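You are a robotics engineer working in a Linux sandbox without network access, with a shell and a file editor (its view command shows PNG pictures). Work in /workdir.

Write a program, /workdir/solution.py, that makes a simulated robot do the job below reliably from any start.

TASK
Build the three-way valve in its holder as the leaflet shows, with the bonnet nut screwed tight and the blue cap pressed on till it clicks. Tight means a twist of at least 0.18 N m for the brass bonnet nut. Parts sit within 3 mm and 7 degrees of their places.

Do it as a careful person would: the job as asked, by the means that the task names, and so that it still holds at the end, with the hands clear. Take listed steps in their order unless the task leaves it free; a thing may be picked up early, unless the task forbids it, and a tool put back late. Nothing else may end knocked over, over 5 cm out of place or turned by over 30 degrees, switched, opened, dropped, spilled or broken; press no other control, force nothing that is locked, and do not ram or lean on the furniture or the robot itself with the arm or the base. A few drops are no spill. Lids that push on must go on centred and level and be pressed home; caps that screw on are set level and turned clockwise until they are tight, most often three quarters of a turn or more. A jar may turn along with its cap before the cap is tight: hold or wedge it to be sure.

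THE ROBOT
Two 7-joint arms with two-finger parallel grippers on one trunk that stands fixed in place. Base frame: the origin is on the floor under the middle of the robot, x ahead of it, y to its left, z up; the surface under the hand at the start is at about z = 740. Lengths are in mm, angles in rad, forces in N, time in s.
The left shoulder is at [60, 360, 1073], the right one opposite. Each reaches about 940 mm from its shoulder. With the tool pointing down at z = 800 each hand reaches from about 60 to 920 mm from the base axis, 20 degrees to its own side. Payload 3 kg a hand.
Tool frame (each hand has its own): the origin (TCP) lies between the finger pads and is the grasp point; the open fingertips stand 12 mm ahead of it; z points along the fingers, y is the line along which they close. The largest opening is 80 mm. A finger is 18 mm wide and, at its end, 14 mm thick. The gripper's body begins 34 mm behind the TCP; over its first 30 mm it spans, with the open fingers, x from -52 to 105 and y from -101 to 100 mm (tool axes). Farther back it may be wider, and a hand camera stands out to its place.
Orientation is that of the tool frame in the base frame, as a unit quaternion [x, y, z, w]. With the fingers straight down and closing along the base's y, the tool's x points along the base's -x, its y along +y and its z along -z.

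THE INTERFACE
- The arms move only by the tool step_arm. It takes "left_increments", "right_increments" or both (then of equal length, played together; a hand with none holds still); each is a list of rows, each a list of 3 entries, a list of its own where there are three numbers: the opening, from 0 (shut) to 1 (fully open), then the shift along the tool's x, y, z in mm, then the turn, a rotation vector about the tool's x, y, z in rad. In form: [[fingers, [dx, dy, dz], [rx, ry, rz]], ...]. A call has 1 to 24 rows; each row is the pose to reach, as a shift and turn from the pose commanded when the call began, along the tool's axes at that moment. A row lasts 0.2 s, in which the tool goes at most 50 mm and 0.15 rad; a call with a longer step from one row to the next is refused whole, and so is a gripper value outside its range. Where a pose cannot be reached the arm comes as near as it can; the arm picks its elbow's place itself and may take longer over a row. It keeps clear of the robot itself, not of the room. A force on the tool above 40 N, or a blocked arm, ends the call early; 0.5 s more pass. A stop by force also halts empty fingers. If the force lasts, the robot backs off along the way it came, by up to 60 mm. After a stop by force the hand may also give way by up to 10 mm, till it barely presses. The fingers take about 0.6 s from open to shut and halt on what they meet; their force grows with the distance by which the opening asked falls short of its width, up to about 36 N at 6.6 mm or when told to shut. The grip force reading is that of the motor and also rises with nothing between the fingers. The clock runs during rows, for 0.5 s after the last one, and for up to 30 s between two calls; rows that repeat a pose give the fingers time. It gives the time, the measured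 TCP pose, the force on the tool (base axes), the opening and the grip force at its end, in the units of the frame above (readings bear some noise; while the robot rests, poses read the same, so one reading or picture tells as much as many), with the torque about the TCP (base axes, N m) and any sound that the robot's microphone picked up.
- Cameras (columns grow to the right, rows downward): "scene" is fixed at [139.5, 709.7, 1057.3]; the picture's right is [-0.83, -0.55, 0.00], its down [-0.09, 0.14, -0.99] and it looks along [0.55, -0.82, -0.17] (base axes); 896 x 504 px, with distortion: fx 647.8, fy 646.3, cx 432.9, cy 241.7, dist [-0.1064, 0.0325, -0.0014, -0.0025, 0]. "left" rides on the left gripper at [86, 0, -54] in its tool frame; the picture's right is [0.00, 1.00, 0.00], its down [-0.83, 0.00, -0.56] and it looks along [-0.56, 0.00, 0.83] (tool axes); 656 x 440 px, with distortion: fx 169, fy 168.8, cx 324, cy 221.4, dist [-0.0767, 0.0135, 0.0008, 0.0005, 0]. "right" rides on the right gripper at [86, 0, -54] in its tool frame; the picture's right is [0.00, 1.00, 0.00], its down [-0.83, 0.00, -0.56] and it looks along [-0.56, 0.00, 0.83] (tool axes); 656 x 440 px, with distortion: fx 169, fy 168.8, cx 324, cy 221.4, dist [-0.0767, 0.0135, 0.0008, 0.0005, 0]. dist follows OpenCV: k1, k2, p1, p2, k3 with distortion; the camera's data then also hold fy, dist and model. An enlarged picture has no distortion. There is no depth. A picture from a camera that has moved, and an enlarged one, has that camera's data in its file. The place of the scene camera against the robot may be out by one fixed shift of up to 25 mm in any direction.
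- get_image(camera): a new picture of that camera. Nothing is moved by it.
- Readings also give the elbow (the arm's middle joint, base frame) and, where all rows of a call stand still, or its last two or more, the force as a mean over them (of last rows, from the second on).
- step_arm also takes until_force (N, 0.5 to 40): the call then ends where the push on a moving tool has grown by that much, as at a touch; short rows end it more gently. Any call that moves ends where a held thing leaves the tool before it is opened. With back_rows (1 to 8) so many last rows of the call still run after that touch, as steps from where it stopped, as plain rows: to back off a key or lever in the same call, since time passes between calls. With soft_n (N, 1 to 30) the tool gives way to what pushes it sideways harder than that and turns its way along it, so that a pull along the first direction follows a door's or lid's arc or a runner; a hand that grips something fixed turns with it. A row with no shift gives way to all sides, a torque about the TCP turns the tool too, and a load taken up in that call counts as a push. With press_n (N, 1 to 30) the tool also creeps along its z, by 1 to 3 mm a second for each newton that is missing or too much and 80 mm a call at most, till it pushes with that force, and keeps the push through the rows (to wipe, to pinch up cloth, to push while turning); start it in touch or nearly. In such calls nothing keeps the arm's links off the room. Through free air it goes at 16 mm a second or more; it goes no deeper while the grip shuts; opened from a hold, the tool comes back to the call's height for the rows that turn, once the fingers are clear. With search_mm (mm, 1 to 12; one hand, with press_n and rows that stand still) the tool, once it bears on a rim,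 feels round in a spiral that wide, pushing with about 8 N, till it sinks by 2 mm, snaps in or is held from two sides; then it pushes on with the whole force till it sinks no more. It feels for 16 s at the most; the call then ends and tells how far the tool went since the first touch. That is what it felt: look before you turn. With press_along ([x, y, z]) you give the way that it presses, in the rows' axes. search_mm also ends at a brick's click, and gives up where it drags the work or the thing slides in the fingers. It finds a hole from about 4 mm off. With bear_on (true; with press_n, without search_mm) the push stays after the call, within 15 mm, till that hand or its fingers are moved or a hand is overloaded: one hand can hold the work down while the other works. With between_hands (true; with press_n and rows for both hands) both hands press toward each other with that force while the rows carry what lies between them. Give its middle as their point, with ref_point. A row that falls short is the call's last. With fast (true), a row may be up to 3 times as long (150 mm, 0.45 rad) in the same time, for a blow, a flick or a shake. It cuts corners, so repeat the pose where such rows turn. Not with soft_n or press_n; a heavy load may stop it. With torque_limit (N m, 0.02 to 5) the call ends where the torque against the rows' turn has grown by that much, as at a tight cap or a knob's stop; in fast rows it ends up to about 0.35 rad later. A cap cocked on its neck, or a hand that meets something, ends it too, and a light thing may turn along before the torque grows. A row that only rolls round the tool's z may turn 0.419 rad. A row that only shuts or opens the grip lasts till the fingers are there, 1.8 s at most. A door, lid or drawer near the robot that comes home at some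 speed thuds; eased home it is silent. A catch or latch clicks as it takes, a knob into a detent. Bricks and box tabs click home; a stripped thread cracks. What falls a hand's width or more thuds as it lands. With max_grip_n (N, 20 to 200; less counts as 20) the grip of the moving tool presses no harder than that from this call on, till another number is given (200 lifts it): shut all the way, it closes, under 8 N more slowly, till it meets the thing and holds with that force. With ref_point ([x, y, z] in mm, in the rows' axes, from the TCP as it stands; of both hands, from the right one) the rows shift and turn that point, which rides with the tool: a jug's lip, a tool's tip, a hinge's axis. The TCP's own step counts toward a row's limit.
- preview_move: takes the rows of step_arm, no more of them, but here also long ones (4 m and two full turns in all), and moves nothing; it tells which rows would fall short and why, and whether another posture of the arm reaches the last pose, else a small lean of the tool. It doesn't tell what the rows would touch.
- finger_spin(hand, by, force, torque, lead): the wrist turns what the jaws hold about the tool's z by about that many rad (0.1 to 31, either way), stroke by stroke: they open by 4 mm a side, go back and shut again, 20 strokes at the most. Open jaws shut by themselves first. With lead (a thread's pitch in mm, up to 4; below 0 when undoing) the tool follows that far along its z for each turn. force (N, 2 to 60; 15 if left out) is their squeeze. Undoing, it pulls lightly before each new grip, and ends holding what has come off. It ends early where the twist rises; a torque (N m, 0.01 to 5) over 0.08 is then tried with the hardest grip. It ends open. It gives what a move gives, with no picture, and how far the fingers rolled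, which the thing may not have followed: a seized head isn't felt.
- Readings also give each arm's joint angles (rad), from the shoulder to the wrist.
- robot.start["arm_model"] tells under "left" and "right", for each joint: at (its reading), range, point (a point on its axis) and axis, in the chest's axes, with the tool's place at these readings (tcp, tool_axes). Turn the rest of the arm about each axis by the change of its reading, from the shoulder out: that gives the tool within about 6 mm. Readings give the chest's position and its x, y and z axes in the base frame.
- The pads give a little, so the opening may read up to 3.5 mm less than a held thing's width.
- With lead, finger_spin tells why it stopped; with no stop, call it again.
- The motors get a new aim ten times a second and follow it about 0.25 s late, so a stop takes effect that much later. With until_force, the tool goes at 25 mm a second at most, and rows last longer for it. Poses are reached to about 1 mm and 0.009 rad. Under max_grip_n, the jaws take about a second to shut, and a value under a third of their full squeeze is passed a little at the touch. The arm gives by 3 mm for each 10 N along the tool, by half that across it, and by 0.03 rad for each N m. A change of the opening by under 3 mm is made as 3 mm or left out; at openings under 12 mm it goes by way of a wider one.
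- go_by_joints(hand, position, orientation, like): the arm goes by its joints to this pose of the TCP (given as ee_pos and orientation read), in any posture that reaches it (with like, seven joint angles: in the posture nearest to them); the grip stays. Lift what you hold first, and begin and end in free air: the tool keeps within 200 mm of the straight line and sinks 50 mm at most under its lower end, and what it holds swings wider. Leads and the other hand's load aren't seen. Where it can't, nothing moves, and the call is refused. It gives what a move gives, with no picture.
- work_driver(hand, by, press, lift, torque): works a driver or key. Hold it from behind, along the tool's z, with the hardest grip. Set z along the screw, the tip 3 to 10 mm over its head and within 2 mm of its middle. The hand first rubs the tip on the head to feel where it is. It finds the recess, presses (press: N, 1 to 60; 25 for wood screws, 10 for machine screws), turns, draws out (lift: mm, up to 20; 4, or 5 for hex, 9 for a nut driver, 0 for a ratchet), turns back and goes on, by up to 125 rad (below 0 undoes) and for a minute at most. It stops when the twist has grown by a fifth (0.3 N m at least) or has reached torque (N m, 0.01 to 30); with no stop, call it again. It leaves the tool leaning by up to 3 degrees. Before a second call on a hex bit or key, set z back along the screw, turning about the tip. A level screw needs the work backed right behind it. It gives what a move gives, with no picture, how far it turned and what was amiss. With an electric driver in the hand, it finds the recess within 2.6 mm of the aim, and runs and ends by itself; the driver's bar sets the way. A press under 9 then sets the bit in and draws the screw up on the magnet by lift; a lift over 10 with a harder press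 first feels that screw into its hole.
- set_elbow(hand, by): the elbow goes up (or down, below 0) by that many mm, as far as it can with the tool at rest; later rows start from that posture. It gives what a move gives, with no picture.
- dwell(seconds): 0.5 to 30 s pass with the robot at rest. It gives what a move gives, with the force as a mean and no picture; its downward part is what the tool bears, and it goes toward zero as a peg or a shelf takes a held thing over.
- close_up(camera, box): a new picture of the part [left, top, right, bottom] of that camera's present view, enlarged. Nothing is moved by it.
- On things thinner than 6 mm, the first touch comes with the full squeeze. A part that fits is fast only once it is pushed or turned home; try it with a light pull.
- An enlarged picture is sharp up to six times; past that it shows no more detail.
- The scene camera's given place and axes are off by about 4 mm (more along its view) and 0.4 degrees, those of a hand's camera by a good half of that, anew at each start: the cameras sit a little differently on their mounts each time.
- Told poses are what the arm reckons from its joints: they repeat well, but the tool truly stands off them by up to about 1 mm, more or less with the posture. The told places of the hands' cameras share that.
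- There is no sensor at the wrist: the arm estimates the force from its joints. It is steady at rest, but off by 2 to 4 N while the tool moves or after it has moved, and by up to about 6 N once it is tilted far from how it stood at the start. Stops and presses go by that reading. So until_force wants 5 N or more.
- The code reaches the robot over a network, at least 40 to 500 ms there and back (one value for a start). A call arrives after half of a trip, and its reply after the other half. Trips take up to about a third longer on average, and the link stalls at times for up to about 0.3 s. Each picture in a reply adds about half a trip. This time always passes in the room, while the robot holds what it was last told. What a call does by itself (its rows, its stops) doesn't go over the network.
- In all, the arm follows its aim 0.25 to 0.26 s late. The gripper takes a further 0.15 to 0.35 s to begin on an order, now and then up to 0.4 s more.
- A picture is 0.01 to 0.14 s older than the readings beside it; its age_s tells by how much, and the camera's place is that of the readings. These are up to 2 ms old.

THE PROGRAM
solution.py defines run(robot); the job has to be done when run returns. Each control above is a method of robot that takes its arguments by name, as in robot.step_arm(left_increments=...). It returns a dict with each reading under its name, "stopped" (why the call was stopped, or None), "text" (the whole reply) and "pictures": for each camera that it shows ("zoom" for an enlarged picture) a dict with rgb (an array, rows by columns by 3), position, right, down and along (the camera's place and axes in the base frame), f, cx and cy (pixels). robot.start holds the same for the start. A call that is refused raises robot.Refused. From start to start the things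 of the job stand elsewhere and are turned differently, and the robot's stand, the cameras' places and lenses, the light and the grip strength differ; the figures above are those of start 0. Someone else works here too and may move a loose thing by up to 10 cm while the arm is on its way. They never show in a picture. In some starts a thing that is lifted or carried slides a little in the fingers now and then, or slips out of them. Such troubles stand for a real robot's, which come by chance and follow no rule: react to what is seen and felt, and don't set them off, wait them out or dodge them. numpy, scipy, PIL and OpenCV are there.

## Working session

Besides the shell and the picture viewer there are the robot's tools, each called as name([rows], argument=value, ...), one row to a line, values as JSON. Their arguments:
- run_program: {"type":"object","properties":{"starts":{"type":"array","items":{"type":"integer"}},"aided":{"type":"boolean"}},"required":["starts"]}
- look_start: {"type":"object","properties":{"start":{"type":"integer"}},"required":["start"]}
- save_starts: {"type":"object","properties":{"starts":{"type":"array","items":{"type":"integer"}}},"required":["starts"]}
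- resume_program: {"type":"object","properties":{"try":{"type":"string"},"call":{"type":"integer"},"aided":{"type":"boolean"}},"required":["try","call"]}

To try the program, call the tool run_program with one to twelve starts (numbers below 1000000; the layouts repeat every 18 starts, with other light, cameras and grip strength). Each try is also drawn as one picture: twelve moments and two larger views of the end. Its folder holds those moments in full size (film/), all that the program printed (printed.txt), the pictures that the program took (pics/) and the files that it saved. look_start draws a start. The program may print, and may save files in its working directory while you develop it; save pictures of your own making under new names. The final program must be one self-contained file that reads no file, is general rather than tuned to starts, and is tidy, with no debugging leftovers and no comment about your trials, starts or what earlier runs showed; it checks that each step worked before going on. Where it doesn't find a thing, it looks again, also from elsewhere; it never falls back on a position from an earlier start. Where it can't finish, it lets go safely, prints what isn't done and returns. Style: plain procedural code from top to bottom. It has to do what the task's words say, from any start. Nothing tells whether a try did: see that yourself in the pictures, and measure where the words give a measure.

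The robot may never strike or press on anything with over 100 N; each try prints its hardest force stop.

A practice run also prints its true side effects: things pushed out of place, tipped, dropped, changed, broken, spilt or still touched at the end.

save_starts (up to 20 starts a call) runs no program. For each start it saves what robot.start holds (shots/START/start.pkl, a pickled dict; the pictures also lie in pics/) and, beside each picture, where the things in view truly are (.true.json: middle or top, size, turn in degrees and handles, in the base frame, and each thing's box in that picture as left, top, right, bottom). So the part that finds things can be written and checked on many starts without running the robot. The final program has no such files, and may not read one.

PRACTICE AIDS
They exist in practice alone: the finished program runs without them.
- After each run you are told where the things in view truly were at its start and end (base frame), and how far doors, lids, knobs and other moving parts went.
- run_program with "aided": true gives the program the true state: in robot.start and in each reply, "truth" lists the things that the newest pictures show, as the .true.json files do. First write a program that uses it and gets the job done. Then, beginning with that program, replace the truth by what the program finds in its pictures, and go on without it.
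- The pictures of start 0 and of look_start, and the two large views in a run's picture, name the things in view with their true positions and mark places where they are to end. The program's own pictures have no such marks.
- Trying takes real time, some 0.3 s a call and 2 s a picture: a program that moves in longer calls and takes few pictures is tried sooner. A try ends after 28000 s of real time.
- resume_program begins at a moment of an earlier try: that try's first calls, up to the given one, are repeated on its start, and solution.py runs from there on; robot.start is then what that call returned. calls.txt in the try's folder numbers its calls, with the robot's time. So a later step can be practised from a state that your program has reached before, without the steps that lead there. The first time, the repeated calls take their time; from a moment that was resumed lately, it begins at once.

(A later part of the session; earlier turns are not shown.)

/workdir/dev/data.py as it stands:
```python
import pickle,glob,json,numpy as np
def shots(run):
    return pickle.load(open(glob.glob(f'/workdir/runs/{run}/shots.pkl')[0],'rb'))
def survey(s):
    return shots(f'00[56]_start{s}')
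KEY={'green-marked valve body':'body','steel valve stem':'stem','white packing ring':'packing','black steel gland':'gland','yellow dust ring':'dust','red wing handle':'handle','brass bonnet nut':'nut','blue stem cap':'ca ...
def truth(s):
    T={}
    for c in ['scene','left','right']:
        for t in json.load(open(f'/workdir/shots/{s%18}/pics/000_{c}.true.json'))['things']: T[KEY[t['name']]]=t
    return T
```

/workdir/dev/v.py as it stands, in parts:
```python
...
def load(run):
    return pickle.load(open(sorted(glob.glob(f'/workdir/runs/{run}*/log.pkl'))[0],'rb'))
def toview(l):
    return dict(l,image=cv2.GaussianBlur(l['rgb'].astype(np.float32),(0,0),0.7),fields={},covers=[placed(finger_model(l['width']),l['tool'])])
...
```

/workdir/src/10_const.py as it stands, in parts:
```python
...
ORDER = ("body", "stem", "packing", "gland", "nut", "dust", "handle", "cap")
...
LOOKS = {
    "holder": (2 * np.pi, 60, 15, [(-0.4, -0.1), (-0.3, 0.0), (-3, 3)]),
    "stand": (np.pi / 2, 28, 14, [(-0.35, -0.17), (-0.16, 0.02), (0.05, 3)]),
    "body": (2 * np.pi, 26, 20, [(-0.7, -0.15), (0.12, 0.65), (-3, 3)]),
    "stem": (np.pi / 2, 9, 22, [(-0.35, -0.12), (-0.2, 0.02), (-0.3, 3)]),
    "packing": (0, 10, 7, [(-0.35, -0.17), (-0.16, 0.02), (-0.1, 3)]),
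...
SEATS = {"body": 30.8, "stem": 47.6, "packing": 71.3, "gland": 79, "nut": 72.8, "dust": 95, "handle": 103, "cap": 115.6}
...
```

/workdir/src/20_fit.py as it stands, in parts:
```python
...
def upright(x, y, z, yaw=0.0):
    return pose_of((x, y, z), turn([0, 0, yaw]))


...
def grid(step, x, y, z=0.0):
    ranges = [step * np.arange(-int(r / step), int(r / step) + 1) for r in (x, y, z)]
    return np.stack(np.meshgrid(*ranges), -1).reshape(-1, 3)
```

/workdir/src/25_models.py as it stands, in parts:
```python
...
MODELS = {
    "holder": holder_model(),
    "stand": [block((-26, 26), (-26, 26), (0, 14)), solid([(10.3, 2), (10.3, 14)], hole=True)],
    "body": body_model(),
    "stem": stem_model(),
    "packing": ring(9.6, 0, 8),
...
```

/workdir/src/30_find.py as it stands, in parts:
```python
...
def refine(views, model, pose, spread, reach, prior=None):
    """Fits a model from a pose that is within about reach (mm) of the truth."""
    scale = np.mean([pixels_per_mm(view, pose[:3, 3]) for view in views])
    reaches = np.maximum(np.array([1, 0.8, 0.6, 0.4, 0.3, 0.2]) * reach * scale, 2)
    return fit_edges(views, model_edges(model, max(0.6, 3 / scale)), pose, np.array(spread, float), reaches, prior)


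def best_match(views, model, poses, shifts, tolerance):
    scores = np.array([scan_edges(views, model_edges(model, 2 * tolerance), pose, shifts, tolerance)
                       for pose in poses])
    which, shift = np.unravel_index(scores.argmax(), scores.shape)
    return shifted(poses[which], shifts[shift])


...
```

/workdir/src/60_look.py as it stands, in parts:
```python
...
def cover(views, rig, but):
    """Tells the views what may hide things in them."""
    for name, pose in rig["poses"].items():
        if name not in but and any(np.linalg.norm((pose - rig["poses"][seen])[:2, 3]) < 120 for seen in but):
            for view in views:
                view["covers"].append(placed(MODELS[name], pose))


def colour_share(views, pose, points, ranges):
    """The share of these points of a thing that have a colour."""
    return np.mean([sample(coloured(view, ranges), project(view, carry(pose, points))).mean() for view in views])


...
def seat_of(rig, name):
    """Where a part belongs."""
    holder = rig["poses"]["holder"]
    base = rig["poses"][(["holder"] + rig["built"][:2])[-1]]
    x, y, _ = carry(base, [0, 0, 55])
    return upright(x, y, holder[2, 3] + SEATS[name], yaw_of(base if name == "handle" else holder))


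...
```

```bash
cd /workdir; cat src/60_look.py
```

```text
# ---------------------------------------------------------------- measuring

def survey(rig, names, offset=0.0):
    """Looks over the whole table with both hands and notes where these things are."""
    views = []
    for hand in sorted(HANDS, key=lambda hand: -np.linalg.norm(rig["aim"][hand][:3, 3] - PARKING[hand])):
        take_turn(rig, hand)
        for x, z in ((750, 1030), (480, 1000)):
            travel(rig, hand, tool_pose([x - abs(offset), (210 + offset) * SIDE[hand], z], 0))
            views += [picture(rig, hand, box) for box in SURVEY_BOXES]
    bare = bare_table(views)
    rig["furniture"] = furniture_heights(bare)
    rig["table"] = open_table(bare, rig["furniture"])
    for name in names:
        note(rig, name, None)
    for name in sorted(names, key=lambda name: -LOOKS[name][1]):
        trusted = rig["mistaken"].get(name, 0) < 2
        pose, share = search(views, name, rig["table"] & (obstacles(rig) == 0) & trusted)
        if DEBUG and (share < .45): print('survey', name, None if pose is None else brief(pose), round(share, 2))
        if share > 0.3:
            note(rig, name, pose)


def two_views(rig, hand, hover, point, radius):
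    """Views of a point from beside a pose and from that pose, where the hand stays."""
    heading = turn([0, 0, tool_yaw(hover)])
    shifts = ([75, 0, 10], [40, 60, 10], [40, -60, 10], [0, 70, 10], [0, -70, 10])
    asides = [shifted(hover, heading @ shift) for shift in shifts]
    if rig["held"][hand]:
        asides.sort(key=lambda pose: np.linalg.norm((pose - rig["aim"][hand])[:3, 3]))
    aside = free_pose(rig, hand, asides + [shifted(hover, heading @ shift) for shift in ([-70, 0, 0], [0, 0, 70])])
    views = []
    for pose in [hover] if aside is None else [aside, hover]:
        travel(rig, hand, pose)
        views.append(look_at(rig, hand, point, radius))
    return views


def cover(views, rig, but):
    """Tells the views what may hide things in them."""
    for name, pose in rig["poses"].items():
        if name not in but and any(np.linalg.norm((pose - rig["poses"][seen])[:2, 3]) < 120 for seen in but):
            for view in views:
                view["covers"].append(placed(MODELS[name], pose))


def colour_share(views, pose, points, ranges):
    """The share of these points of a thing that have a colour."""
    return np.mean([sample(coloured(view, ranges), project(view, carry(pose, points))).mean() for view in views])


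def body_evidence(views, pose):
    """How well brass shows where a pose has the body's ports, and its green band where that should be."""
    ports = [[r * np.cos(a), r * np.sin(a), z] for a in PORTS for r in (28, 31, 34) for z in (10, 14, 18)]
    upward = np.arctan2(pose[2, 2], pose[2, 1])
    band = [[x, 10.6 * np.cos(a), 12 + 10.6 * np.sin(a)] for x in (20, 21, 22) for a in upward + np.arange(-2, 3) / 5]
    return (colour_share(views, pose, ports, LOOKS["body"][3])
            + 0.2 * colour_share(views, pose, band, [(0.15, 3), (0.1, 3), (-3, 3)]))


def examine(views, name, pose):
    """The pose of a part that was last seen at about this one, and the share of its edges that were found."""
    point, radius = np.append(middle(name, pose)[:2], TABLE), LOOKS[name][1]
    fits = []
    for tumble in sorted([(0, 0)] + TUMBLES[name], key=lambda tumble: abs(np.radians(tumble[1]) - lean_of(pose))):
        poses = rest_poses(name, tumble, point)
        groups = [poses[k:k + 9] for k in range(0, 36, 9)] if name == "body" else [poses]
        found = [match_resting(views, name, group, 5 + radius / 2, 0.6 + radius / 40) for group in groups]
        fits.append(max(found, key=lambda fit: fit[1] + (body_evidence(views, fit[0]) if name == "body" else 0)))
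        if DEBUG and name == 'body': print('   ', tumble, [(round(q, 2), round(float(body_evidence(views, p)), 2)) for p, q in found])
        if name in KEYED and fits[-1][1] > 0.55:
            break
    if DEBUG: print('  rests', [(round(np.degrees(lean_of(p))), round(float(q), 2)) for p, q in fits])
    return max(fits, key=lambda fit: fit[1] + 0.03 * fit[0][2, 2])


def bore_signs(view, pose):
    """For each side of the stem's plug that faces a view: how much less it mirrors the table where a bore would be."""
    eye = carry(np.linalg.inv(pose), view["pose"][:3, 3])
    found = {}
    for side in range(4):
        if abs(wrap(np.arctan2(eye[1], eye[0]) - side * np.pi / 2)) < np.radians(56):
            levels = []
            for heights in ((6.5, 7.8, 9.2, 10.5), (15, 16, 17, 18)):
                points = [[9.6 * np.cos(a), 9.6 * np.sin(a), z] for z in heights
                          for a in side * np.pi / 2 + np.array([-0.25, -0.12, 0, 0.12, 0.25])]
                levels.append(sample(tones(view), project(view, carry(pose, points)))[:, 0].mean())
            found[side] = float(levels[1] - levels[0])
    return found


def turn_stem_right(rig, hand):
    """Walks round the standing stem till its one blank side is known, and notes the pose accordingly."""
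    pose, signs = rig["poses"]["stem"], {}
    yaws = yaw_of(pose) + np.pi / 4 + np.arange(4) * np.pi / 2
    first = np.abs(wrap(yaws - bearing(hand, pose_of(pose[:3, 3])))).argmin()
    for yaw in yaws[(first + np.array([0, 2, 1, 3])) % 4]:
        stands = [tool_pose(carry(upright(*pose[:3, 3], yaw), [-back, 0, z]), yaw) for z in (105, 150) for back in (45, 15, -15)]
        stand = free_pose(rig, hand, stands)
        if stand is not None:
            travel(rig, hand, stand)
            view = look_at(rig, hand, carry(pose, [0, 0, 30]), 40)
            seen, _ = refine([view], MODELS["stem"], pose, [1, 1, 0.1, 0, 0, 0], 1.5)
            for side, sign in bore_signs(view, seen).items():
                signs.setdefault(side, []).append(sign)
        means = {side: np.mean(values) for side, values in signs.items()}
        if DEBUG: print('  bores', {k: np.round(v, 2).tolist() for k, v in signs.items()})
        blank = [side for side in range(4) if means.get(side, 0) < 0.1]
        if len(blank) == 1:
            break
    else:
        if len(means) < 4:
            raise Trouble("the stem's bores can't be seen")
        blank = [min(means, key=means.get)]
    note(rig, "stem", pose @ upright(0, 0, 0, (blank[0] - 1) * np.pi / 2))


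def measure_held(rig, hand, name, held):
    """A part's pose in the hand, which it may have slid from."""
    view = look_at(rig, hand, middle(name, rig["aim"][hand] @ held), 1.2 * max(LOOKS[name][1], HEIGHTS[name] / 2) + 12)
    view = dict(view, pose=rig["mount"][hand], covers=[finger_model(view["width"])])
    spin = 0.1 * bool(LOOKS[name][0])
    same, same_share = refine([view], MODELS[name], held, [1, 1, 0.15, 0.004, 0.004, spin], 1.5)
    tipped = [pose_of(axes=turn([0, angle, 0])) @ held for angle in np.radians(np.arange(-24, 25, 4))]
    start = best_match([view], MODELS[name], tipped, grid(0.7, 9, 0, 9), 0.5)
    slid, slid_share = refine([view], MODELS[name], start, [3, 0.5, 3, 0.01, 0.1, spin], 1.5)
    if DEBUG: print('  held', name, held[:3, 3].round(1), 'same', same[:3, 3].round(1), round(same_share, 2), 'slid', slid[:3, 3].round(1), np.degrees(Rotation.from_matrix(slid[:3, :3] @ held[:3, :3].T).as_rotvec()).round(1), round(slid_share, 2))
    return (slid, slid_share) if slid_share > same_share + 0.1 else (same, same_share)


def built_model(rig):
    """The holder and all that is in it, in the holder's frame."""
    back = np.linalg.inv(rig["poses"]["holder"])
    return sum((placed(MODELS[name], back @ rig["poses"][name]) for name in rig["built"]), MODELS["holder"])


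def measure_valve(rig, views):
    """Notes where these views have the holder and what is in it."""
    old = rig["poses"]["holder"]
    model = built_model(rig)
    start = best_match(views, model, [old], grid(0.8, 4, 4), 0.8)
    new, share = refine(views, model, start, [9, 9, 0.5, 0.001, 0.001, 0.03], 1.8, upright(*start[:2, 3], TABLE, yaw_of(old)))
    if DEBUG: print('  valve', brief(new), round(share, 2))
    if share < 0.3:
        raise Trouble("the holder isn't seen as it should be")
    for name in ["holder"] + rig["built"]:
        note(rig, name, new @ np.linalg.inv(old) @ rig["poses"][name])


def measure_built(rig, views, name):
    """Notes where a part that is in the holder stands within its play."""
    views = [dict(view, covers=list(view["covers"])) for view in views]
    cover(views, rig, [name])
    lean = 0.008 * (name == "stem")
    pose, share = refine(views, MODELS[name], rig["poses"][name], [0.5, 0.5, 0.2, lean, lean, 0.06], 1.5)
    if DEBUG: print('  built', name, brief(np.linalg.inv(rig['poses']['holder']) @ pose), round(share, 2))
    if share > 0.25:
        note(rig, name, pose)


def seat_of(rig, name):
    """Where a part belongs."""
    holder = rig["poses"]["holder"]
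    base = rig["poses"][(["holder"] + rig["built"][:2])[-1]]
    x, y, _ = carry(base, [0, 0, 55])
    return upright(x, y, holder[2, 3] + SEATS[name], yaw_of(base if name == "handle" else holder))


def find_on_valve(rig, views, name):
    """Where on the valve's axis a part is, or None."""
    seat = seat_of(rig, name)
    note(rig, name, seat)
    views = [dict(view, covers=list(view["covers"])) for view in views]
    cover(views, rig, [name])
    note(rig, name, None)
    period = LOOKS[name][0]
    turns = np.radians(np.arange(-30, 31, 10) if name in ("nut", "handle") else [0])
    fits = []
    for rise in np.arange(0, 126 - SEATS[name] if name not in ("body", "stem") else 36, 6.0):
        poses = [seat @ upright(0, 0, rise, angle) for angle in turns]
        start = best_match(views, MODELS[name], poses, grid(0.7, 1.5, 1.5, 3), 0.6)
        fits.append(refine(views, MODELS[name], start, [0.6, 0.6, 2, 0.02, 0.02, 0.1 * bool(period)], 1.5))
        if rise == 0 and fits[0][1] > 0.5:
            break
    pose, share = max(fits, key=lambda fit: fit[1])
    if DEBUG: print('  on valve', name, brief(np.linalg.inv(seat) @ pose), [round(f[1], 2) for f in fits])
    return pose if share > 0.3 else None
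```

```bash
cd /workdir; cat src/70_task.py; cat dev/debug.py dev/mk.sh dev/x_drop.py dev/sum.sh
```

```text
# ---------------------------------------------------------------- handling parts

def loose_parts(rig):
    return [name for name in ORDER if name not in rig["built"]]


def on_valve(rig, name):
    """Whether a part was last seen upright on the valve's axis."""
    pose = rig["poses"].get(name)
    return pose is not None and lean_of(pose) < 0.2 and np.linalg.norm((pose - seat_of(rig, name))[:2, 3]) < 6


def find_again(rig, name):
    """Looks for a lost thing on the table and on the valve, from new places each time."""
    for offset in (0, -60, 70):
        if name not in rig["poses"]:
            survey(rig, ["stand"] + loose_parts(rig), offset)
        if name not in rig["poses"] and name == loose_parts(rig)[0]:
            look_at_valve(rig, name)
    if name not in rig["poses"]:
        raise Trouble(f"the {name} isn't found")


def setting_poses(rig, name, held, near):
    """The tool poses that hold a part in its seat, those first that are turned least from the pose near."""
    seat = seat_of(rig, name)
    if name in KEYED:
        turns = [0, np.pi] if name == "handle" else [0]
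    else:
        headings = [0, np.pi] if name == "cap" else np.radians(np.arange(0, 360, 30))
        turns = np.array(headings) - tool_yaw(np.linalg.inv(held))
    poses = [seat @ upright(0, 0, 0, angle) @ np.linalg.inv(held) for angle in turns]
    return sorted(poses, key=lambda pose: abs(wrap(tool_yaw(pose) - tool_yaw(near))))


def serves(rig, hand, name, grasp):
    """Whether a part that is taken in this grasp can go straight to its seat."""
    held = np.linalg.inv(grasp) @ rig["poses"][name]
    if held[2, 2] > -0.998 or name == "handle" and abs(held[1, 0]) > 0.7:
        return False
    return any(reachable(hand, goal) for goal in setting_poses(rig, name, held, grasp))


def plan(rig, name, like=None):
    """The grip for a part: one that takes it to its seat if there is one, else one for setting it down better.

    With like, only grips close to that one count.
    """
    pose = rig["poses"][name]

    def drawback(hand, grasp):
        held = np.linalg.inv(grasp) @ pose
        if like and (hand != like[0] or angle_between(grasp, like[1]) > 0.25):
            return np.inf
        if lean_of(pose) > 0.3:
            return 30 * min(lean_of(tool_pose((0, 0, 0), 0, tilt) @ held) for tilt in TILTS)
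        awkward = 8 * abs(held[1, 0]) * (name == "handle") + 4 * np.arccos(min(-grasp[2, 2], 1)) + 2 * (held[0, 2] > 0.1)
        return awkward + 40 * (not serves(rig, hand, name, grasp))

    return choose_grasp(rig, name, drawback)


def approach(rig, name):
    """Brings a hand over a part and measures the part from there. Returns the grip for taking it."""
    for _ in range(5):
        pose, grip = rig["poses"][name], plan(rig, name)
        if grip is None:
            break
        hand, grasp = grip[:2]
        take_turn(rig, hand)
        rig["opening"][hand] = 80.0
        if DEBUG: rig['tag'] = (name, 'table')
        hover = at_height(drawn_back(grasp), max(grasp[2, 3] + 45, top_of(name, pose) + 35))
        views = two_views(rig, hand, hover, middle(name, pose), max(LOOKS[name][1], HEIGHTS[name] / 2) + 30)
        seen, share = examine(views, name, pose)
        if DEBUG: print('t%.0f' % rig['reading']['t'], name, hand, 'direct' if serves(rig, hand, name, grasp) else 'FETCH', 'tilt %.0f' % np.degrees(np.arccos(min(1, -grasp[2, 2]))), 'yaw %.0f' % np.degrees(tool_yaw(grasp)), 'table', brief(seen), round(share, 2))
        if share < 0.42:
            break
        if name == "stem" and rig["stem known"]:
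            seen = seen @ upright(0, 0, 0, np.pi / 2 * np.round(wrap(yaw_of(pose) - yaw_of(seen)) / (np.pi / 2)))
        direct = serves(rig, hand, name, grasp)
        note(rig, name, seen)
        if name == "stem" and direct and lean_of(seen) < 0.1 and not rig["stem known"]:
            if DEBUG: rig['tag'] = (name, 'bores')
            turn_stem_right(rig, hand)
            rig["stem known"] = True
            continue
        grip = plan(rig, name, grip)
        if grip and serves(rig, hand, name, grip[1]) == direct and abs(lean_of(seen) - lean_of(pose)) < 0.4:
            return grip
    rig["mistaken"][name] = rig["mistaken"].get(name, 0) + cells_near(middle(name, rig["poses"][name]), 25)
    note(rig, name, None)
    raise Trouble(f"the {name} can't be seen or got at where it was thought to be")


def take(rig, name, hand, grasp, size, opening):
    """Grips a part from above."""
    pose = rig["poses"][name]
    rig["opening"][hand] = opening
    move(rig, hand, at_height(drawn_back(grasp), rig["aim"][hand][2, 3]), settle=4)
    raise_elbow(rig, hand)
    note(rig, name, None)
    if feel(rig, hand, drawn_back(grasp), grasp, force=7, step=4) and rig["aim"][hand][2, 3] > grasp[2, 3] + 2:
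        raise Trouble(f"the fingers met something on their way to the {name}")
    set_opening(rig, hand, 0)
    if not 0.8 * size - 1 < width(rig, hand) < size + 1.5:
        if DEBUG: print('  WIDTH', name, width(rig, hand), size)
        set_opening(rig, hand, opening)
        raise Trouble(f"the fingers didn't close on the {name}")
    if DEBUG: rig['tag'] = (name, 'gripped'); rig['lifted'] = rig['reading']['t'], rig['aim'][hand][:3, 3].copy()
    held = np.linalg.inv(look_at(rig, hand, middle(name, pose), 45)["tool"]) @ pose
    held[1, 3] = (np.linalg.inv(grasp) @ pose)[1, 3]
    rig["held"][hand] = name, held
    rig["mistaken"].pop(name, None)


def still_held(rig, hand):
    """Measures the part in a hand anew."""
    name, held = rig["held"][hand]
    if DEBUG: rig['tag'] = (name, 'held')
    held, _ = measure_held(rig, hand, name, held)
    rig["held"][hand] = name, held
    return held


def lift(rig, hand, by):
    move(rig, hand, shifted(rig["aim"][hand], [0, 0, by]), step=15, settle=0)


def let_go(rig, hand):
    """Opens the fingers a little and draws the hand up."""
    rig["held"][hand] = None
    set_opening(rig, hand, min(width(rig, hand) + 12, 80))
    lift(rig, hand, 55)


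def put_down(rig, hand):
    """Sets the part that a hand holds on a free spot of the table, as nearly upright as the wrist allows."""
    name, held = rig["held"][hand][0], still_held(rig, hand)
    grown, points = margins(obstacles(rig)), hand_points(width(rig, hand) + 12)
    goal = next((goal for goal in resting_goals(rig, hand) if reachable(hand, goal)
                 and clearance(grown, with_wrist(hand, shifted(goal, [0, 0, 1]), points)) >= 12), None)
    if goal is None:
        raise Trouble(f"there is no room to put the {name} down")
    if DEBUG: print('  put down', name, 'tool', goal[:3, 3].round(), 'yaw %.0f' % np.degrees(tool_yaw(goal)), 'tilt %.0f' % np.degrees(np.arccos(min(1, -goal[2, 2]))), 'part', brief(goal @ held))
    travel(rig, hand, shifted(goal, [0, 0, 28]))
    raise_elbow(rig, hand)
    feel(rig, hand, shifted(goal, [0, 0, -8]), force=5)
    pose = rig["aim"][hand] @ held
    let_go(rig, hand)
    tumble = min([(0, 0)] + TUMBLES[name], key=lambda tumble: abs(np.radians(tumble[1]) - lean_of(pose)))
    rests = rest_poses(name, tumble, np.append(middle(name, pose)[:2], TABLE))
    note(rig, name, min(rests, key=lambda rest: angle_between(rest, pose) - 9 * rest[:3, 2] @ pose[:3, 2]))
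    rig["stem known"] = False


def bring_in_reach(rig, name):
    """Sets a part down anew till it stands so that a hand can take it to its seat. Returns that hand's grip."""
    for _ in range(7):
        grip = approach(rig, name)
        if serves(rig, grip[0], name, grip[1]):
            return grip
        take(rig, name, *grip)
        lift(rig, grip[0], 28)
        put_down(rig, grip[0])
    raise Trouble(f"the {name} can't be taken so that it reaches its seat")


# ---------------------------------------------------------------- building

def valve_top(rig):
    return TABLE + max([45] + [SEATS[name] + HEIGHTS[name] for name in rig["built"]])


def carry_to_valve(rig, hand, name):
    """Brings the held part over its seat. Returns the tool pose that would have it in the seat."""
    goals = [goal for goal in setting_poses(rig, name, rig["held"][hand][1], rig["aim"][hand]) if reachable(hand, goal)]
    if not goals:
        raise Trouble(f"the {name} sits so in the hand that it can't reach its seat")
    rise = valve_top(rig) + 24 - seat_of(rig, name)[2, 3]
    if DEBUG: rig['tag'] = (name, 'valve')
    views = two_views(rig, hand, shifted(goals[0], [0, 0, rise]), rig["poses"]["holder"][:3, 3] + [0, 0, 55], 80)
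    for view in views:
        view["covers"].append(placed(MODELS[name], view["tool"] @ rig["held"][hand][1]))
    measure_valve(rig, views)
    if name != "body":
        measure_built(rig, views, "body" if name == "stem" else "stem")
    return setting_poses(rig, name, still_held(rig, hand), goals[0])[0]


def lower(rig, hand, name, goal):
    """Lowers the held part onto its seat. Tells by how much it stays short of where the hand can take it."""
    end = goal[2, 3] + {"packing": 8, "nut": 5.5, "cap": 1.2}.get(name, 0)
    feel(rig, hand, at_height(goal, end - 6), force=9)
    if DEBUG: print('  lowered', name, 'short %.1f' % (rig["aim"][hand][2, 3] - end), 'off', (rig['aim'][hand] - goal)[:2, 3].round(1))
    if rig["aim"][hand][2, 3] - end > 2.5:
        play(rig, hand, [rig["aim"][hand]] * 4, press_n=9, search_mm=3)
        if DEBUG: print('  searched', name, 'short %.1f' % (rig["aim"][hand][2, 3] - end), 'off', (rig['aim'][hand] - goal)[:2, 3].round(1))
    return rig["aim"][hand][2, 3] - end


def screw_nut(rig, hand):
    """Turns the nut down till it has withstood the twist twice running."""
    rig["held"][hand] = None
    stops, axis = 0, rig["aim"][hand][:2, 3]
    for _ in range(6):
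        reading = rig["reading"] = rig["robot"].finger_spin(hand=hand, by=12, force=20, torque=NUT_TWIST, lead=1.5)
        rig["aim"][hand] = shifted(measured(rig, hand), rig["offset"][hand])
        rig["opening"][hand] = width(rig, hand)
        move(rig, hand, pose_of([*axis, rig["aim"][hand][2, 3]], rig["aim"][hand][:3, :3]))
        if DEBUG: print('  spin', reading[hand + '_ee_pos'], extra(reading))
        stops = stops + 1 if "rose to the torque" in reading["text"] else 0
        if stops == 2:
            return True
    return False


def make_fast(rig, hand, name, goal):
    """Tightens the nut or clicks the cap on, and lets go of the part."""
    if name == "nut":
        rig["fast"][name] = screw_nut(rig, hand)
    if name == "cap" and "snap" not in rig["heard"]:
        feel(rig, hand, shifted(goal, [0, 0, -10]), force=18, step=1.2)
    let_go(rig, hand)


def set_in(rig, name):
    """Takes a part from the table to its seat."""
    grip = bring_in_reach(rig, name)
    hand = grip[0]
    take(rig, name, *grip)
    lift(rig, hand, 28)
    for _ in range(3):
        goal = carry_to_valve(rig, hand, name)
        entry = shifted(goal, [0, 0, valve_top(rig) - seat_of(rig, name)[2, 3]])
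        move(rig, hand, shifted(entry, [0, 0, 6]), step=8, settle=0)
        rig["heard"] = ""
        short = lower(rig, hand, name, goal)
        if short < 3 or name not in ("body", "stem") and rig["aim"][hand][2, 3] < entry[2, 3] - 5:
            return make_fast(rig, hand, name, goal)
        lift(rig, hand, entry[2, 3] + 24 - rig["aim"][hand][2, 3])
    raise Trouble(f"the {name} doesn't go into its seat")


def valve_stand(rig, name, height):
    """A hand and a pose for it on the valve's axis, with the fingers across the run where that is in reach."""
    seat = seat_of(rig, name)
    stands = [(hand, tool_pose([*seat[:2, 3], height], yaw_of(seat) + angle)) for hand in HANDS for angle in (0, np.pi)]
    return min(stands, key=lambda stand: not reachable(*stand) and 1e4 or np.linalg.norm(
        (rig["aim"][stand[0]] - stand[1])[:3, 3]) + 50 * angle_between(rig["aim"][stand[0]], stand[1]))


def press_home(rig, name):
    """Presses on the cap with the shut fingertips, or on the packing with them astride the stem."""
    hand, pressing = valve_stand(rig, name, top_of(name, rig["poses"][name]) + 12)
    take_turn(rig, hand)
    rig["opening"][hand] = 0.0 if name == "cap" else 12.0
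    over = at_height(pressing, max(valve_top(rig), pressing[2, 3]) + 30)
    travel(rig, hand, over)
    feel(rig, hand, shifted(pressing, [0, 0, -16]), force=26 if name == "cap" else 10)
    move(rig, hand, over, step=15, settle=0)


def reseat(rig, name):
    """Grips a part that is on the valve but not home, and works it into its seat."""
    pose = rig["poses"][name]
    grip = choose_grasp(rig, name, lambda hand, grasp: 0 if serves(rig, hand, name, grasp) else np.inf)
    if grip is None:
        raise Trouble(f"no hand can get at the {name} on the valve")
    hand, grasp = grip[:2]
    take_turn(rig, hand)
    travel(rig, hand, at_height(grasp, max(valve_top(rig), grasp[2, 3]) + 35))
    take(rig, name, *grip)
    goal = setting_poses(rig, name, rig["held"][hand][1], grasp)[0]
    if name in KEYED:
        square = turn([0, 0, wrap(yaw_of(rig["poses"]["holder"]) - yaw_of(pose), LOOKS[name][0])])
        goal[:3, :3] = square @ grasp[:3, :3]
    else:
        goal[:3, :3] = grasp[:3, :3]
    lower(rig, hand, name, goal)
    make_fast(rig, hand, name, goal)


def look_at_valve(rig, name):
    """Notes where a part is on the valve, if it is there."""
    holder = rig["poses"]["holder"]
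    top = max(valve_top(rig), TABLE + SEATS[name] + HEIGHTS[name]) + 32
    hand = min(HANDS, key=lambda hand: np.linalg.norm((rig["aim"][hand] - holder)[:2, 3]))
    take_turn(rig, hand)
    rig["opening"][hand] = 80.0
    if DEBUG: rig['tag'] = (name, 'after')
    yaw = tool_yaw(rig["aim"][hand])
    stand = free_pose(rig, hand, [tool_pose([*holder[:2, 3], top], angle) for angle in (yaw, 0)])
    views = two_views(rig, hand, stand, holder[:3, 3] + [0, 0, 62], 72)
    measure_valve(rig, views)
    note(rig, name, find_on_valve(rig, views, name))


def is_home(rig, name):
    if not on_valve(rig, name):
        return False
    pose, holder = rig["poses"][name], rig["poses"]["holder"]
    turned = abs(wrap(yaw_of(pose) - yaw_of(holder), np.pi)) if name in KEYED else 0
    fast = {"nut": rig["fast"].get("nut"), "cap": "snap" in rig["heard"]}.get(name, True)
    return abs(pose[2, 3] - seat_of(rig, name)[2, 3]) < 2.5 and turned < np.radians(4) and fast


def install(rig, name):
    """Does the next step toward having a part in its seat. Tells whether it sits there."""
    find_again(rig, name)
    if not on_valve(rig, name):
        set_in(rig, name)
    elif name in ("packing", "cap"):
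        press_home(rig, name)
    else:
        reseat(rig, name)
    look_at_valve(rig, name)
    return is_home(rig, name)


def fetch(rig, name):
    """Brings a part nearer if it stands out of easy reach, while the valve isn't yet in the arm's way."""
    find_again(rig, name)
    grip = plan(rig, name)
    if grip and not serves(rig, grip[0], name, grip[1]):
        grip = approach(rig, name)
        take(rig, name, *grip)
        lift(rig, grip[0], 28)
        put_down(rig, grip[0])
    return True


def free_hands(rig):
    """Puts down what a hand still holds after a mishap."""
    for hand in HANDS:
        if rig["held"][hand]:
            put_down(rig, hand)


def persist(rig, step, name, attempts):
    """Repeats a step for a part till it tells of success."""
    for _ in range(attempts):
        try:
            free_hands(rig)
            if step(rig, name):
                return True
        except (Trouble, rig["robot"].Refused) as trouble:
            print(f"Mishap: {trouble}.")
            rig["stem known"] = False
    return False


def build(rig):
    for hand in HANDS:
        travel(rig, hand, tool_pose([480, 210 * SIDE[hand], 1000], 0))
        calibrate(rig, hand)
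    survey(rig, list(LOOKS))
    for name in ORDER[1:]:
        persist(rig, fetch, name, 3)
    for name in ORDER:
        if not persist(rig, install, name, 9):
            raise Trouble(f"the {name} could not be put in")
        note(rig, name, at_height(rig["poses"][name], seat_of(rig, name)[2, 3]))
        rig["built"].append(name)


def run(robot):
    rig = {"robot": robot, "reading": robot.start, "heard": "", "poses": {}, "heights": {}, "built": [], "fast": {},
           "furniture": np.zeros(MAP_X.shape), "mistaken": {}, "stem known": False}
    rig["aim"] = {hand: measured(rig, hand) for hand in HANDS}
    for key, value in (("mount", camera_mount()), ("offset", np.zeros(3)), ("opening", 80.0), ("held", None)):
        rig[key] = dict.fromkeys(HANDS, value)
    if DEBUG: RIG.append(rig)
    try:
        build(rig)
        print("The valve is built.")
    except Trouble as trouble:
        print(f"Not done: {trouble}. Still to go in: {', '.join(loose_parts(rig))}.")
    for hand in HANDS:
        park(rig, hand)
import pickle, time
DEBUG = True
LOG = []
np.set_printoptions(precision=2, suppress=True, linewidth=200)
def extra(r):
    return [l[:90] for l in r['text'].split('\n') if not l.startswith(('left_', 'right_', 'chest', 't:', 'left joints', 'right joints'))]
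def log_move(rig, hand, options):
    r = rig["reading"]
    if abs(r[hand + '_joint angles'][4]) > 1.0: print('  J5', hand, r[hand + '_joint angles'], r[hand + '_ee_pos'])
    if 'left the tool' in r['text'] or rig['held'][hand] and r[hand + '_width'] < 2: print('  SLIP', rig['held'][hand], 'after %.1f s' % (r['t'] - rig['lifted'][0]), 'moved', (np.array(r[hand + '_ee_pos']) - rig['lifted'][1]).round()) if 0 else print('  SLIP', rig['held'][hand] and rig['held'][hand][0], 'after %.1f s' % (r['t'] - rig['lifted'][0]), 'moved', (np.array(r[hand + '_ee_pos']) - rig['lifted'][1]).round())
    if extra(r) or 'press_n' in options:
        print('  t%.0f' % r['t'], hand[0], options or '', r[hand + '_ee_pos'], 'F', r[hand + '_ft_force'], 'w', r[hand + '_width'], [l.replace('the force on the tool changed by as much as was asked', 'touch').split(';')[0] for l in extra(r)])
def log_view(rig, hand, view, shot):
    view['id'] = len(LOG)
    LOG.append(dict(hand=hand, rgb=shot['rgb'], f=view['f'], centre=view['centre'], pose=view['pose'], tool=view['tool'], width=view['width'], t=rig['reading']['t'], tag=rig.get('tag'), poses=dict(rig['poses'])))
def dump(rig):
    pickle.dump(dict(views=LOG, rig={k: v for k, v in rig.items() if k in ('mount', 'poses', 'aim', 'opening', 'built', 'furniture', 'table')}), open('log.pkl', 'wb'))
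def brief(P):
    return '%s yaw %.1f lean %.1f' % (P[:3, 3].round(1), np.degrees(yaw_of(P)), np.degrees(lean_of(P)))
RIG = []
plain_run = run
def run(robot):
    try:
        plain_run(robot)
    finally:
        dump(RIG[0])
        print('=' + ' ' * 2600 + '=')
#!/bin/bash
# usage: mk.sh extra.py  -> dev build
cd /workdir; (for f in src/[1-8]*.py dev/debug.py "$@"; do cat $f; echo; echo; done) > solution.py; python3 -m py_compile solution.py
plain_carry = carry_to_valve
RNG = np.random.default_rng()
DROPS = {n: 1 for n in ORDER}
def carry_to_valve(rig, hand, name):
    if DROPS.get(name):
        DROPS[name] -= 1
        pose = rig["aim"][hand]
        h = RNG.uniform(40, 110); a = RNG.uniform(0.5, 0.8)
        up = shifted(pose, [0, 0, h])
        move(rig, hand, up, settle=0)
        opts = [up @ pose_of(axes=turn(v)) for v in ([0, -a * .8, 0], [0, a, 0])]
        goal = next((g for g in opts if reachable(hand, g)), up)
        move(rig, hand, goal)
        rig["held"][hand] = None
        set_opening(rig, hand, 80)
        move(rig, hand, up)
        print('NOTE dropped', name, 'from', goal[:3, 3].round(), round(a, 2))
        raise Trouble("injected drop")
    return plain_carry(rig, hand, name)
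#!/bin/bash
# usage: sum.sh prefix -> the noteworthy lines of each run
for d in /workdir/runs/$1*; do echo "== $(basename $d)"; grep -E "Mishap|SLIP|WIDTH|Not done|built\.|Error|Traceback|searched|J5|survey|FETCH|NOTE" $d/printed.txt | cut -c1-${2:-150}; done
```

```bash
cd /workdir; cat dev/f1.py dev/base.py dev/ed.py dev/v.py; ls runs | tail -40; du -sh runs; df -h /workdir | tail -1
```

```text
from v import *
import base
out={}
for s in sys.argv[1:]:
    D=load(s);L=D['views']
    for k,n in enumerate(ORDER):
        ids=[i for i,l in enumerate(L) if l['tag']==(n,'after')][:2]
        if len(ids)<2: continue
        P=L[min(ids[-1]+1,len(L)-1)]['poses']
        if n not in P: P=D['rig']['poses']
        V=[toview(L[i]) for i in ids]
        for m,built in ((n,ORDER[:k]),(ORDER[k+1] if k<7 else None,ORDER[:k+1])):
            if m is None: continue
            rig={'poses':{},'heights':{},'built':list(built)}
            for x in ('holder',)+tuple(built): rig['poses'][x]=P[x]
            seat=seat_of(rig,m);rig['poses'][m]=seat
            VV=[dict(v,covers=list(v['covers'])) for v in V];cover(VV,rig,[m])
            turns=np.radians(np.arange(-30,31,10) if m in ('nut','handle') else [0]);fits=[]
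            for rise in np.arange(0,126-SEATS[m] if m not in ('body','stem') else 36,6.0) if m!=n else [0]:
                st=best_match(VV,MODELS[m],[seat@upright(0,0,rise,a) for a in turns],grid(.7,1.5,1.5,3),.6)
                fits.append(refine(VV,MODELS[m],st,[.6,.6,2,.02,.02,.1*bool(LOOKS[m][0])],1.5))
            p,q=max(fits,key=lambda f:f[1])
            out.setdefault((m,m==n),[]).append('%.2f@%.0f'%(q,p[2,3]-seat[2,3]))
for k in sorted(out,key=lambda k:(ORDER.index(k[0]),k[1])): print(k,' '.join(out[k]))
import sys;sys.path.insert(0,'/workdir/dev')
from data import *
DEBUG=False
for f in sorted(glob.glob('/workdir/src/[1-8]*.py')): exec(compile(open(f).read(),f,'exec'))
np.set_printoptions(precision=3,suppress=True,linewidth=170)
_a=np.radians(34.25)
MOUNT=pose_of([85.3,0,-55],np.array([[0,1,0],[-np.cos(_a),0,-np.sin(_a)],[-np.sin(_a),0,np.cos(_a)]]).T)
def told(z):
    C=np.stack([z['right'],z['down'],z['along']],1)
    return pose_of(z['position'],Rotation.from_matrix(C).as_matrix())
def mkview(z,pose,covers=()):
    return dict(pose=pose,f=z['f'],centre=np.array([z['cx'],z['cy']]),image=cv2.GaussianBlur(z['rgb'].astype(np.float32),(0,0),0.7),covers=list(covers),rgb=z["rgb"],fields={})
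def overlay(view,pts,k=1,gain=1.0,im=None,col=(255,0,255)):
    if im is None:
        im=np.clip(255*(view['image']/255)**(1/gain),0,255).astype(np.uint8)
        im=cv2.resize(im,None,fx=k,fy=k,interpolation=cv2.INTER_CUBIC)
    for u,v in project(view,pts):
        if abs(u)<5000 and abs(v)<5000: cv2.circle(im,(int(round(((u+.5)*k-.5)*16)),int(round(((v+.5)*k-.5)*16))),10,col,-1,cv2.LINE_AA,4)
    return im
def show(ims,cols=3,out='/tmp/a.png'):
    h=max(i.shape[0] for i in ims);w=max(i.shape[1] for i in ims)
    M=np.zeros((h*((len(ims)+cols-1)//cols),w*cols,3),np.uint8)
    for k,i in enumerate(ims): M[k//cols*h:k//cols*h+i.shape[0],k%cols*w:k%cols*w+i.shape[1]]=i
    cv2.imwrite(out,M[...,::-1])
def views_of(S,C,f):
    return [dict(mkview(z,told(z)@C[h]),hand=h,tag=t,r=r) for h,z,r,t in S if f(h,t)]
def ray(v,uv):
    d=v['pose'][:3,:3]@np.r_[(np.array(uv)-v['centre'])/v['f'],1];return v['pose'][:3,3],unit(d)
def onz(v,uv,z):
    o,d=ray(v,uv);return o+d*(z-o[2])/d[2]
def true_pose(n,t):
    c=t['centre'];P=upright(c[0],c[1],740,np.radians(t['yaw']))
    return P@upright(0,12,0) if n=='body' else P
def sub(p,a,b):
    p='/workdir/src/'+p;s=open(p).read();assert s.count(a)==1,(p,a,s.count(a));open(p,'w').write(s.replace(a,b))
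def fn(p,name,new):
    import re
    p='/workdir/src/'+p;s=open(p).read()
    m=re.search(r'^def %s\(.*?(?=^\S|\Z)'%name,s,re.S|re.M)
    a=m.start();rest=s[s.index('\n',a):]
    m2=re.search(r'\n\n\n(?=\S)|\Z',rest);b=s.index('\n',a)+m2.start()
    tail=s[b:] if s[b:].strip() else '\n'
    open(p,'w').write(s[:a]+new.strip('\n')+tail if new.strip() else s[:a]+tail.lstrip('\n'))
# usage: v.py run cols scale filter...   (filter: substring of tag, or ids)
from base import *
def load(run):
    return pickle.load(open(sorted(glob.glob(f'/workdir/runs/{run}*/log.pkl'))[0],'rb'))
def toview(l):
    return dict(l,image=cv2.GaussianBlur(l['rgb'].astype(np.float32),(0,0),0.7),fields={},covers=[placed(finger_model(l['width']),l['tool'])])
if __name__=='__main__':
    L=load(sys.argv[1])['views'];k=float(sys.argv[3]);ims=[]
    for i,l in enumerate(L):
        t=' '.join(map(str,l['tag'] or ()))
        if any(f==str(i) or (not f.isdigit() and f in t) for f in sys.argv[4:]):
            im=cv2.resize(np.clip(255*(l['rgb']/255)**.75,0,255).astype(np.uint8),None,fx=k,fy=k,interpolation=cv2.INTER_AREA)
            cv2.putText(im,f'{i} {t} t{l["t"]:.0f}',(4,14),0,.5,(255,255,0),1);ims.append(im)
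    show(ims,int(sys.argv[2]))
006_start15
006_start16
006_start17
006_start9
007_start0
008_start8
009_start8
010_start8
011_start8
012_start8
013_start8
014_start14
015_start14
016_start8
017_start8
018_start6
019_start0
019_start14
019_start9
020_start0
020_start9
021_start0
022_start0
023_start19
023_start20
023_start21
023_start22
023_start23
023_start24
024_start25
024_start27
024_start29
025_start11
025_start13
025_start2
025_start6
026_start11
026_start13
026_start2
026_start6
4.4G	runs
/dev/vda        252G  5.9G   76G   8% /
```

```bash
cd /workdir/dev; cat > f2.py <<'E'
from v import *
import base
out={}
FACE={'packing':(7.6,8),'gland':(9,12),'dust':(9,8),'cap':(4,12),'nut':(11,22),'handle':(8,12)}
for s in sys.argv[1:]:
    D=load(s);L=D['views']
    for k,n in enumerate(ORDER):
        ids=[i for i,l in enumerate(L) if l['tag']==(n,'after')][:2]
        if len(ids)<2: continue
        P=L[min(ids[-1]+1,len(L)-1)]['poses']
        if n not in P: P=D['rig']['poses']
        V=[toview(L[i]) for i in ids]
        for m,built in ((n,ORDER[:k]),(ORDER[k+1] if k<7 else None,ORDER[:k+1])):
            if m not in FACE: continue
            rig={'poses':{},'heights':{},'built':list(built)}
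            for x in ('holder',)+tuple(built): rig['poses'][x]=P[x]
            seat=seat_of(rig,m);rig['poses'][m]=seat
            VV=[dict(v,covers=list(v['covers'])) for v in V];cover(VV,rig,[m])
            turns=np.radians(np.arange(-30,31,10) if m in ('nut','handle') else [0]);fits=[]
            for rise in np.arange(0,126-SEATS[m],6.0) if m!=n else [0]:
                st=best_match(VV,MODELS[m],[seat@upright(0,0,rise,a) for a in turns],grid(.7,1.5,1.5,3),.6)
                fits.append(refine(VV,MODELS[m],st,[.6,.6,2,.02,.02,.1*bool(LOOKS[m][0])],1.5))
            p,q=max(fits,key=lambda f:f[1])
            r,z=FACE[m];a=np.arange(24)/24*2*np.pi
            pts=np.stack([r*np.cos(a),r*np.sin(a),0*a+z],1)
            out.setdefault((m,m==n),[]).append('%.2f@%.0f/%.2f'%(q,p[2,3]-seat[2,3],colour_share(VV,p,pts,LOOKS[m][3])))
for k in sorted(out,key=lambda k:(ORDER.index(k[0]),k[1])): print(k,' '.join(out[k]))
E
OMP_NUM_THREADS=1 OPENBLAS_NUM_THREADS=1 python3 f2.py 020_start0 020_start9 023_start19 023_start20 023_start21 023_start22 023_start23 023_start24
```

```text
('packing', False) 0.46@3/0.02 0.46@9/0.49 0.54@-3/0.23 0.57@-3/0.30 0.45@-4/0.39 0.50@3/0.45 0.59@7/0.44 0.53@-3/0.26
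('packing', True) 0.81@-1/0.69 0.74@0/0.77 0.80@-0/0.33 0.76@0/0.87 0.74@0/0.56 0.77@-0/0.82 0.79@0/0.78 0.78@0/0.86
('gland', False) 0.43@-3/0.07 0.48@2/0.02 0.40@-2/0.23 0.51@-1/0.00 0.50@2/0.00 0.51@3/0.00 0.46@-4/0.00 0.49@2/0.00
('gland', True) 0.80@0/0.92 0.74@0/0.93 0.80@-0/0.77 0.82@0/0.92 0.84@0/0.83 0.79@0/0.89 0.75@0/0.91 0.83@0/0.92
('nut', False) 0.37@8/0.14 0.32@9/0.27 0.30@3/0.10 0.34@14/0.27 0.29@-3/0.04 0.35@-3/0.17 0.36@8/0.35 0.34@9/0.16
('nut', True) 0.86@1/1.00 0.92@1/1.00 0.90@0/1.00 0.90@1/1.00 0.89@1/1.00 0.89@0/1.00 0.88@1/1.00 0.89@0/1.00
('dust', False) 0.21@1/0.00 0.25@-2/0.00 0.28@-3/0.00 0.21@-3/0.00 0.22@12/0.00 0.24@-2/0.00 0.23@12/0.00 0.22@11/0.00
('dust', True) 0.73@0/0.90 0.73@1/0.90 0.77@0/0.81 0.71@0/0.91 0.78@-0/0.68 0.66@-0/0.90 0.80@0/0.92 0.79@0/0.92
('handle', False) 0.30@0/0.00 0.33@-1/0.00 0.20@-1/0.00 0.28@-1/0.00 0.32@-2/0.00 0.31@-1/0.00 0.32@-1/0.00 0.36@-1/0.00
('handle', True) 0.74@0/0.94 0.68@0/0.94 0.72@-0/0.90 0.71@-0/0.94 0.71@1/0.94 0.75@0/0.94 0.78@0/0.94 0.78@0/0.94
('cap', False) 0.36@8/0.00 0.38@8/0.00 0.29@8/0.00 0.39@8/0.00 0.26@-2/0.00 0.37@8/0.00 0.33@8/0.00 0.45@7/0.00
('cap', True) 0.87@0/1.00 0.94@1/1.00 0.94@1/1.00 0.90@1/1.00 0.94@1/1.00 0.90@1/1.00 0.88@1/1.00 0.93@1/1.00
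```

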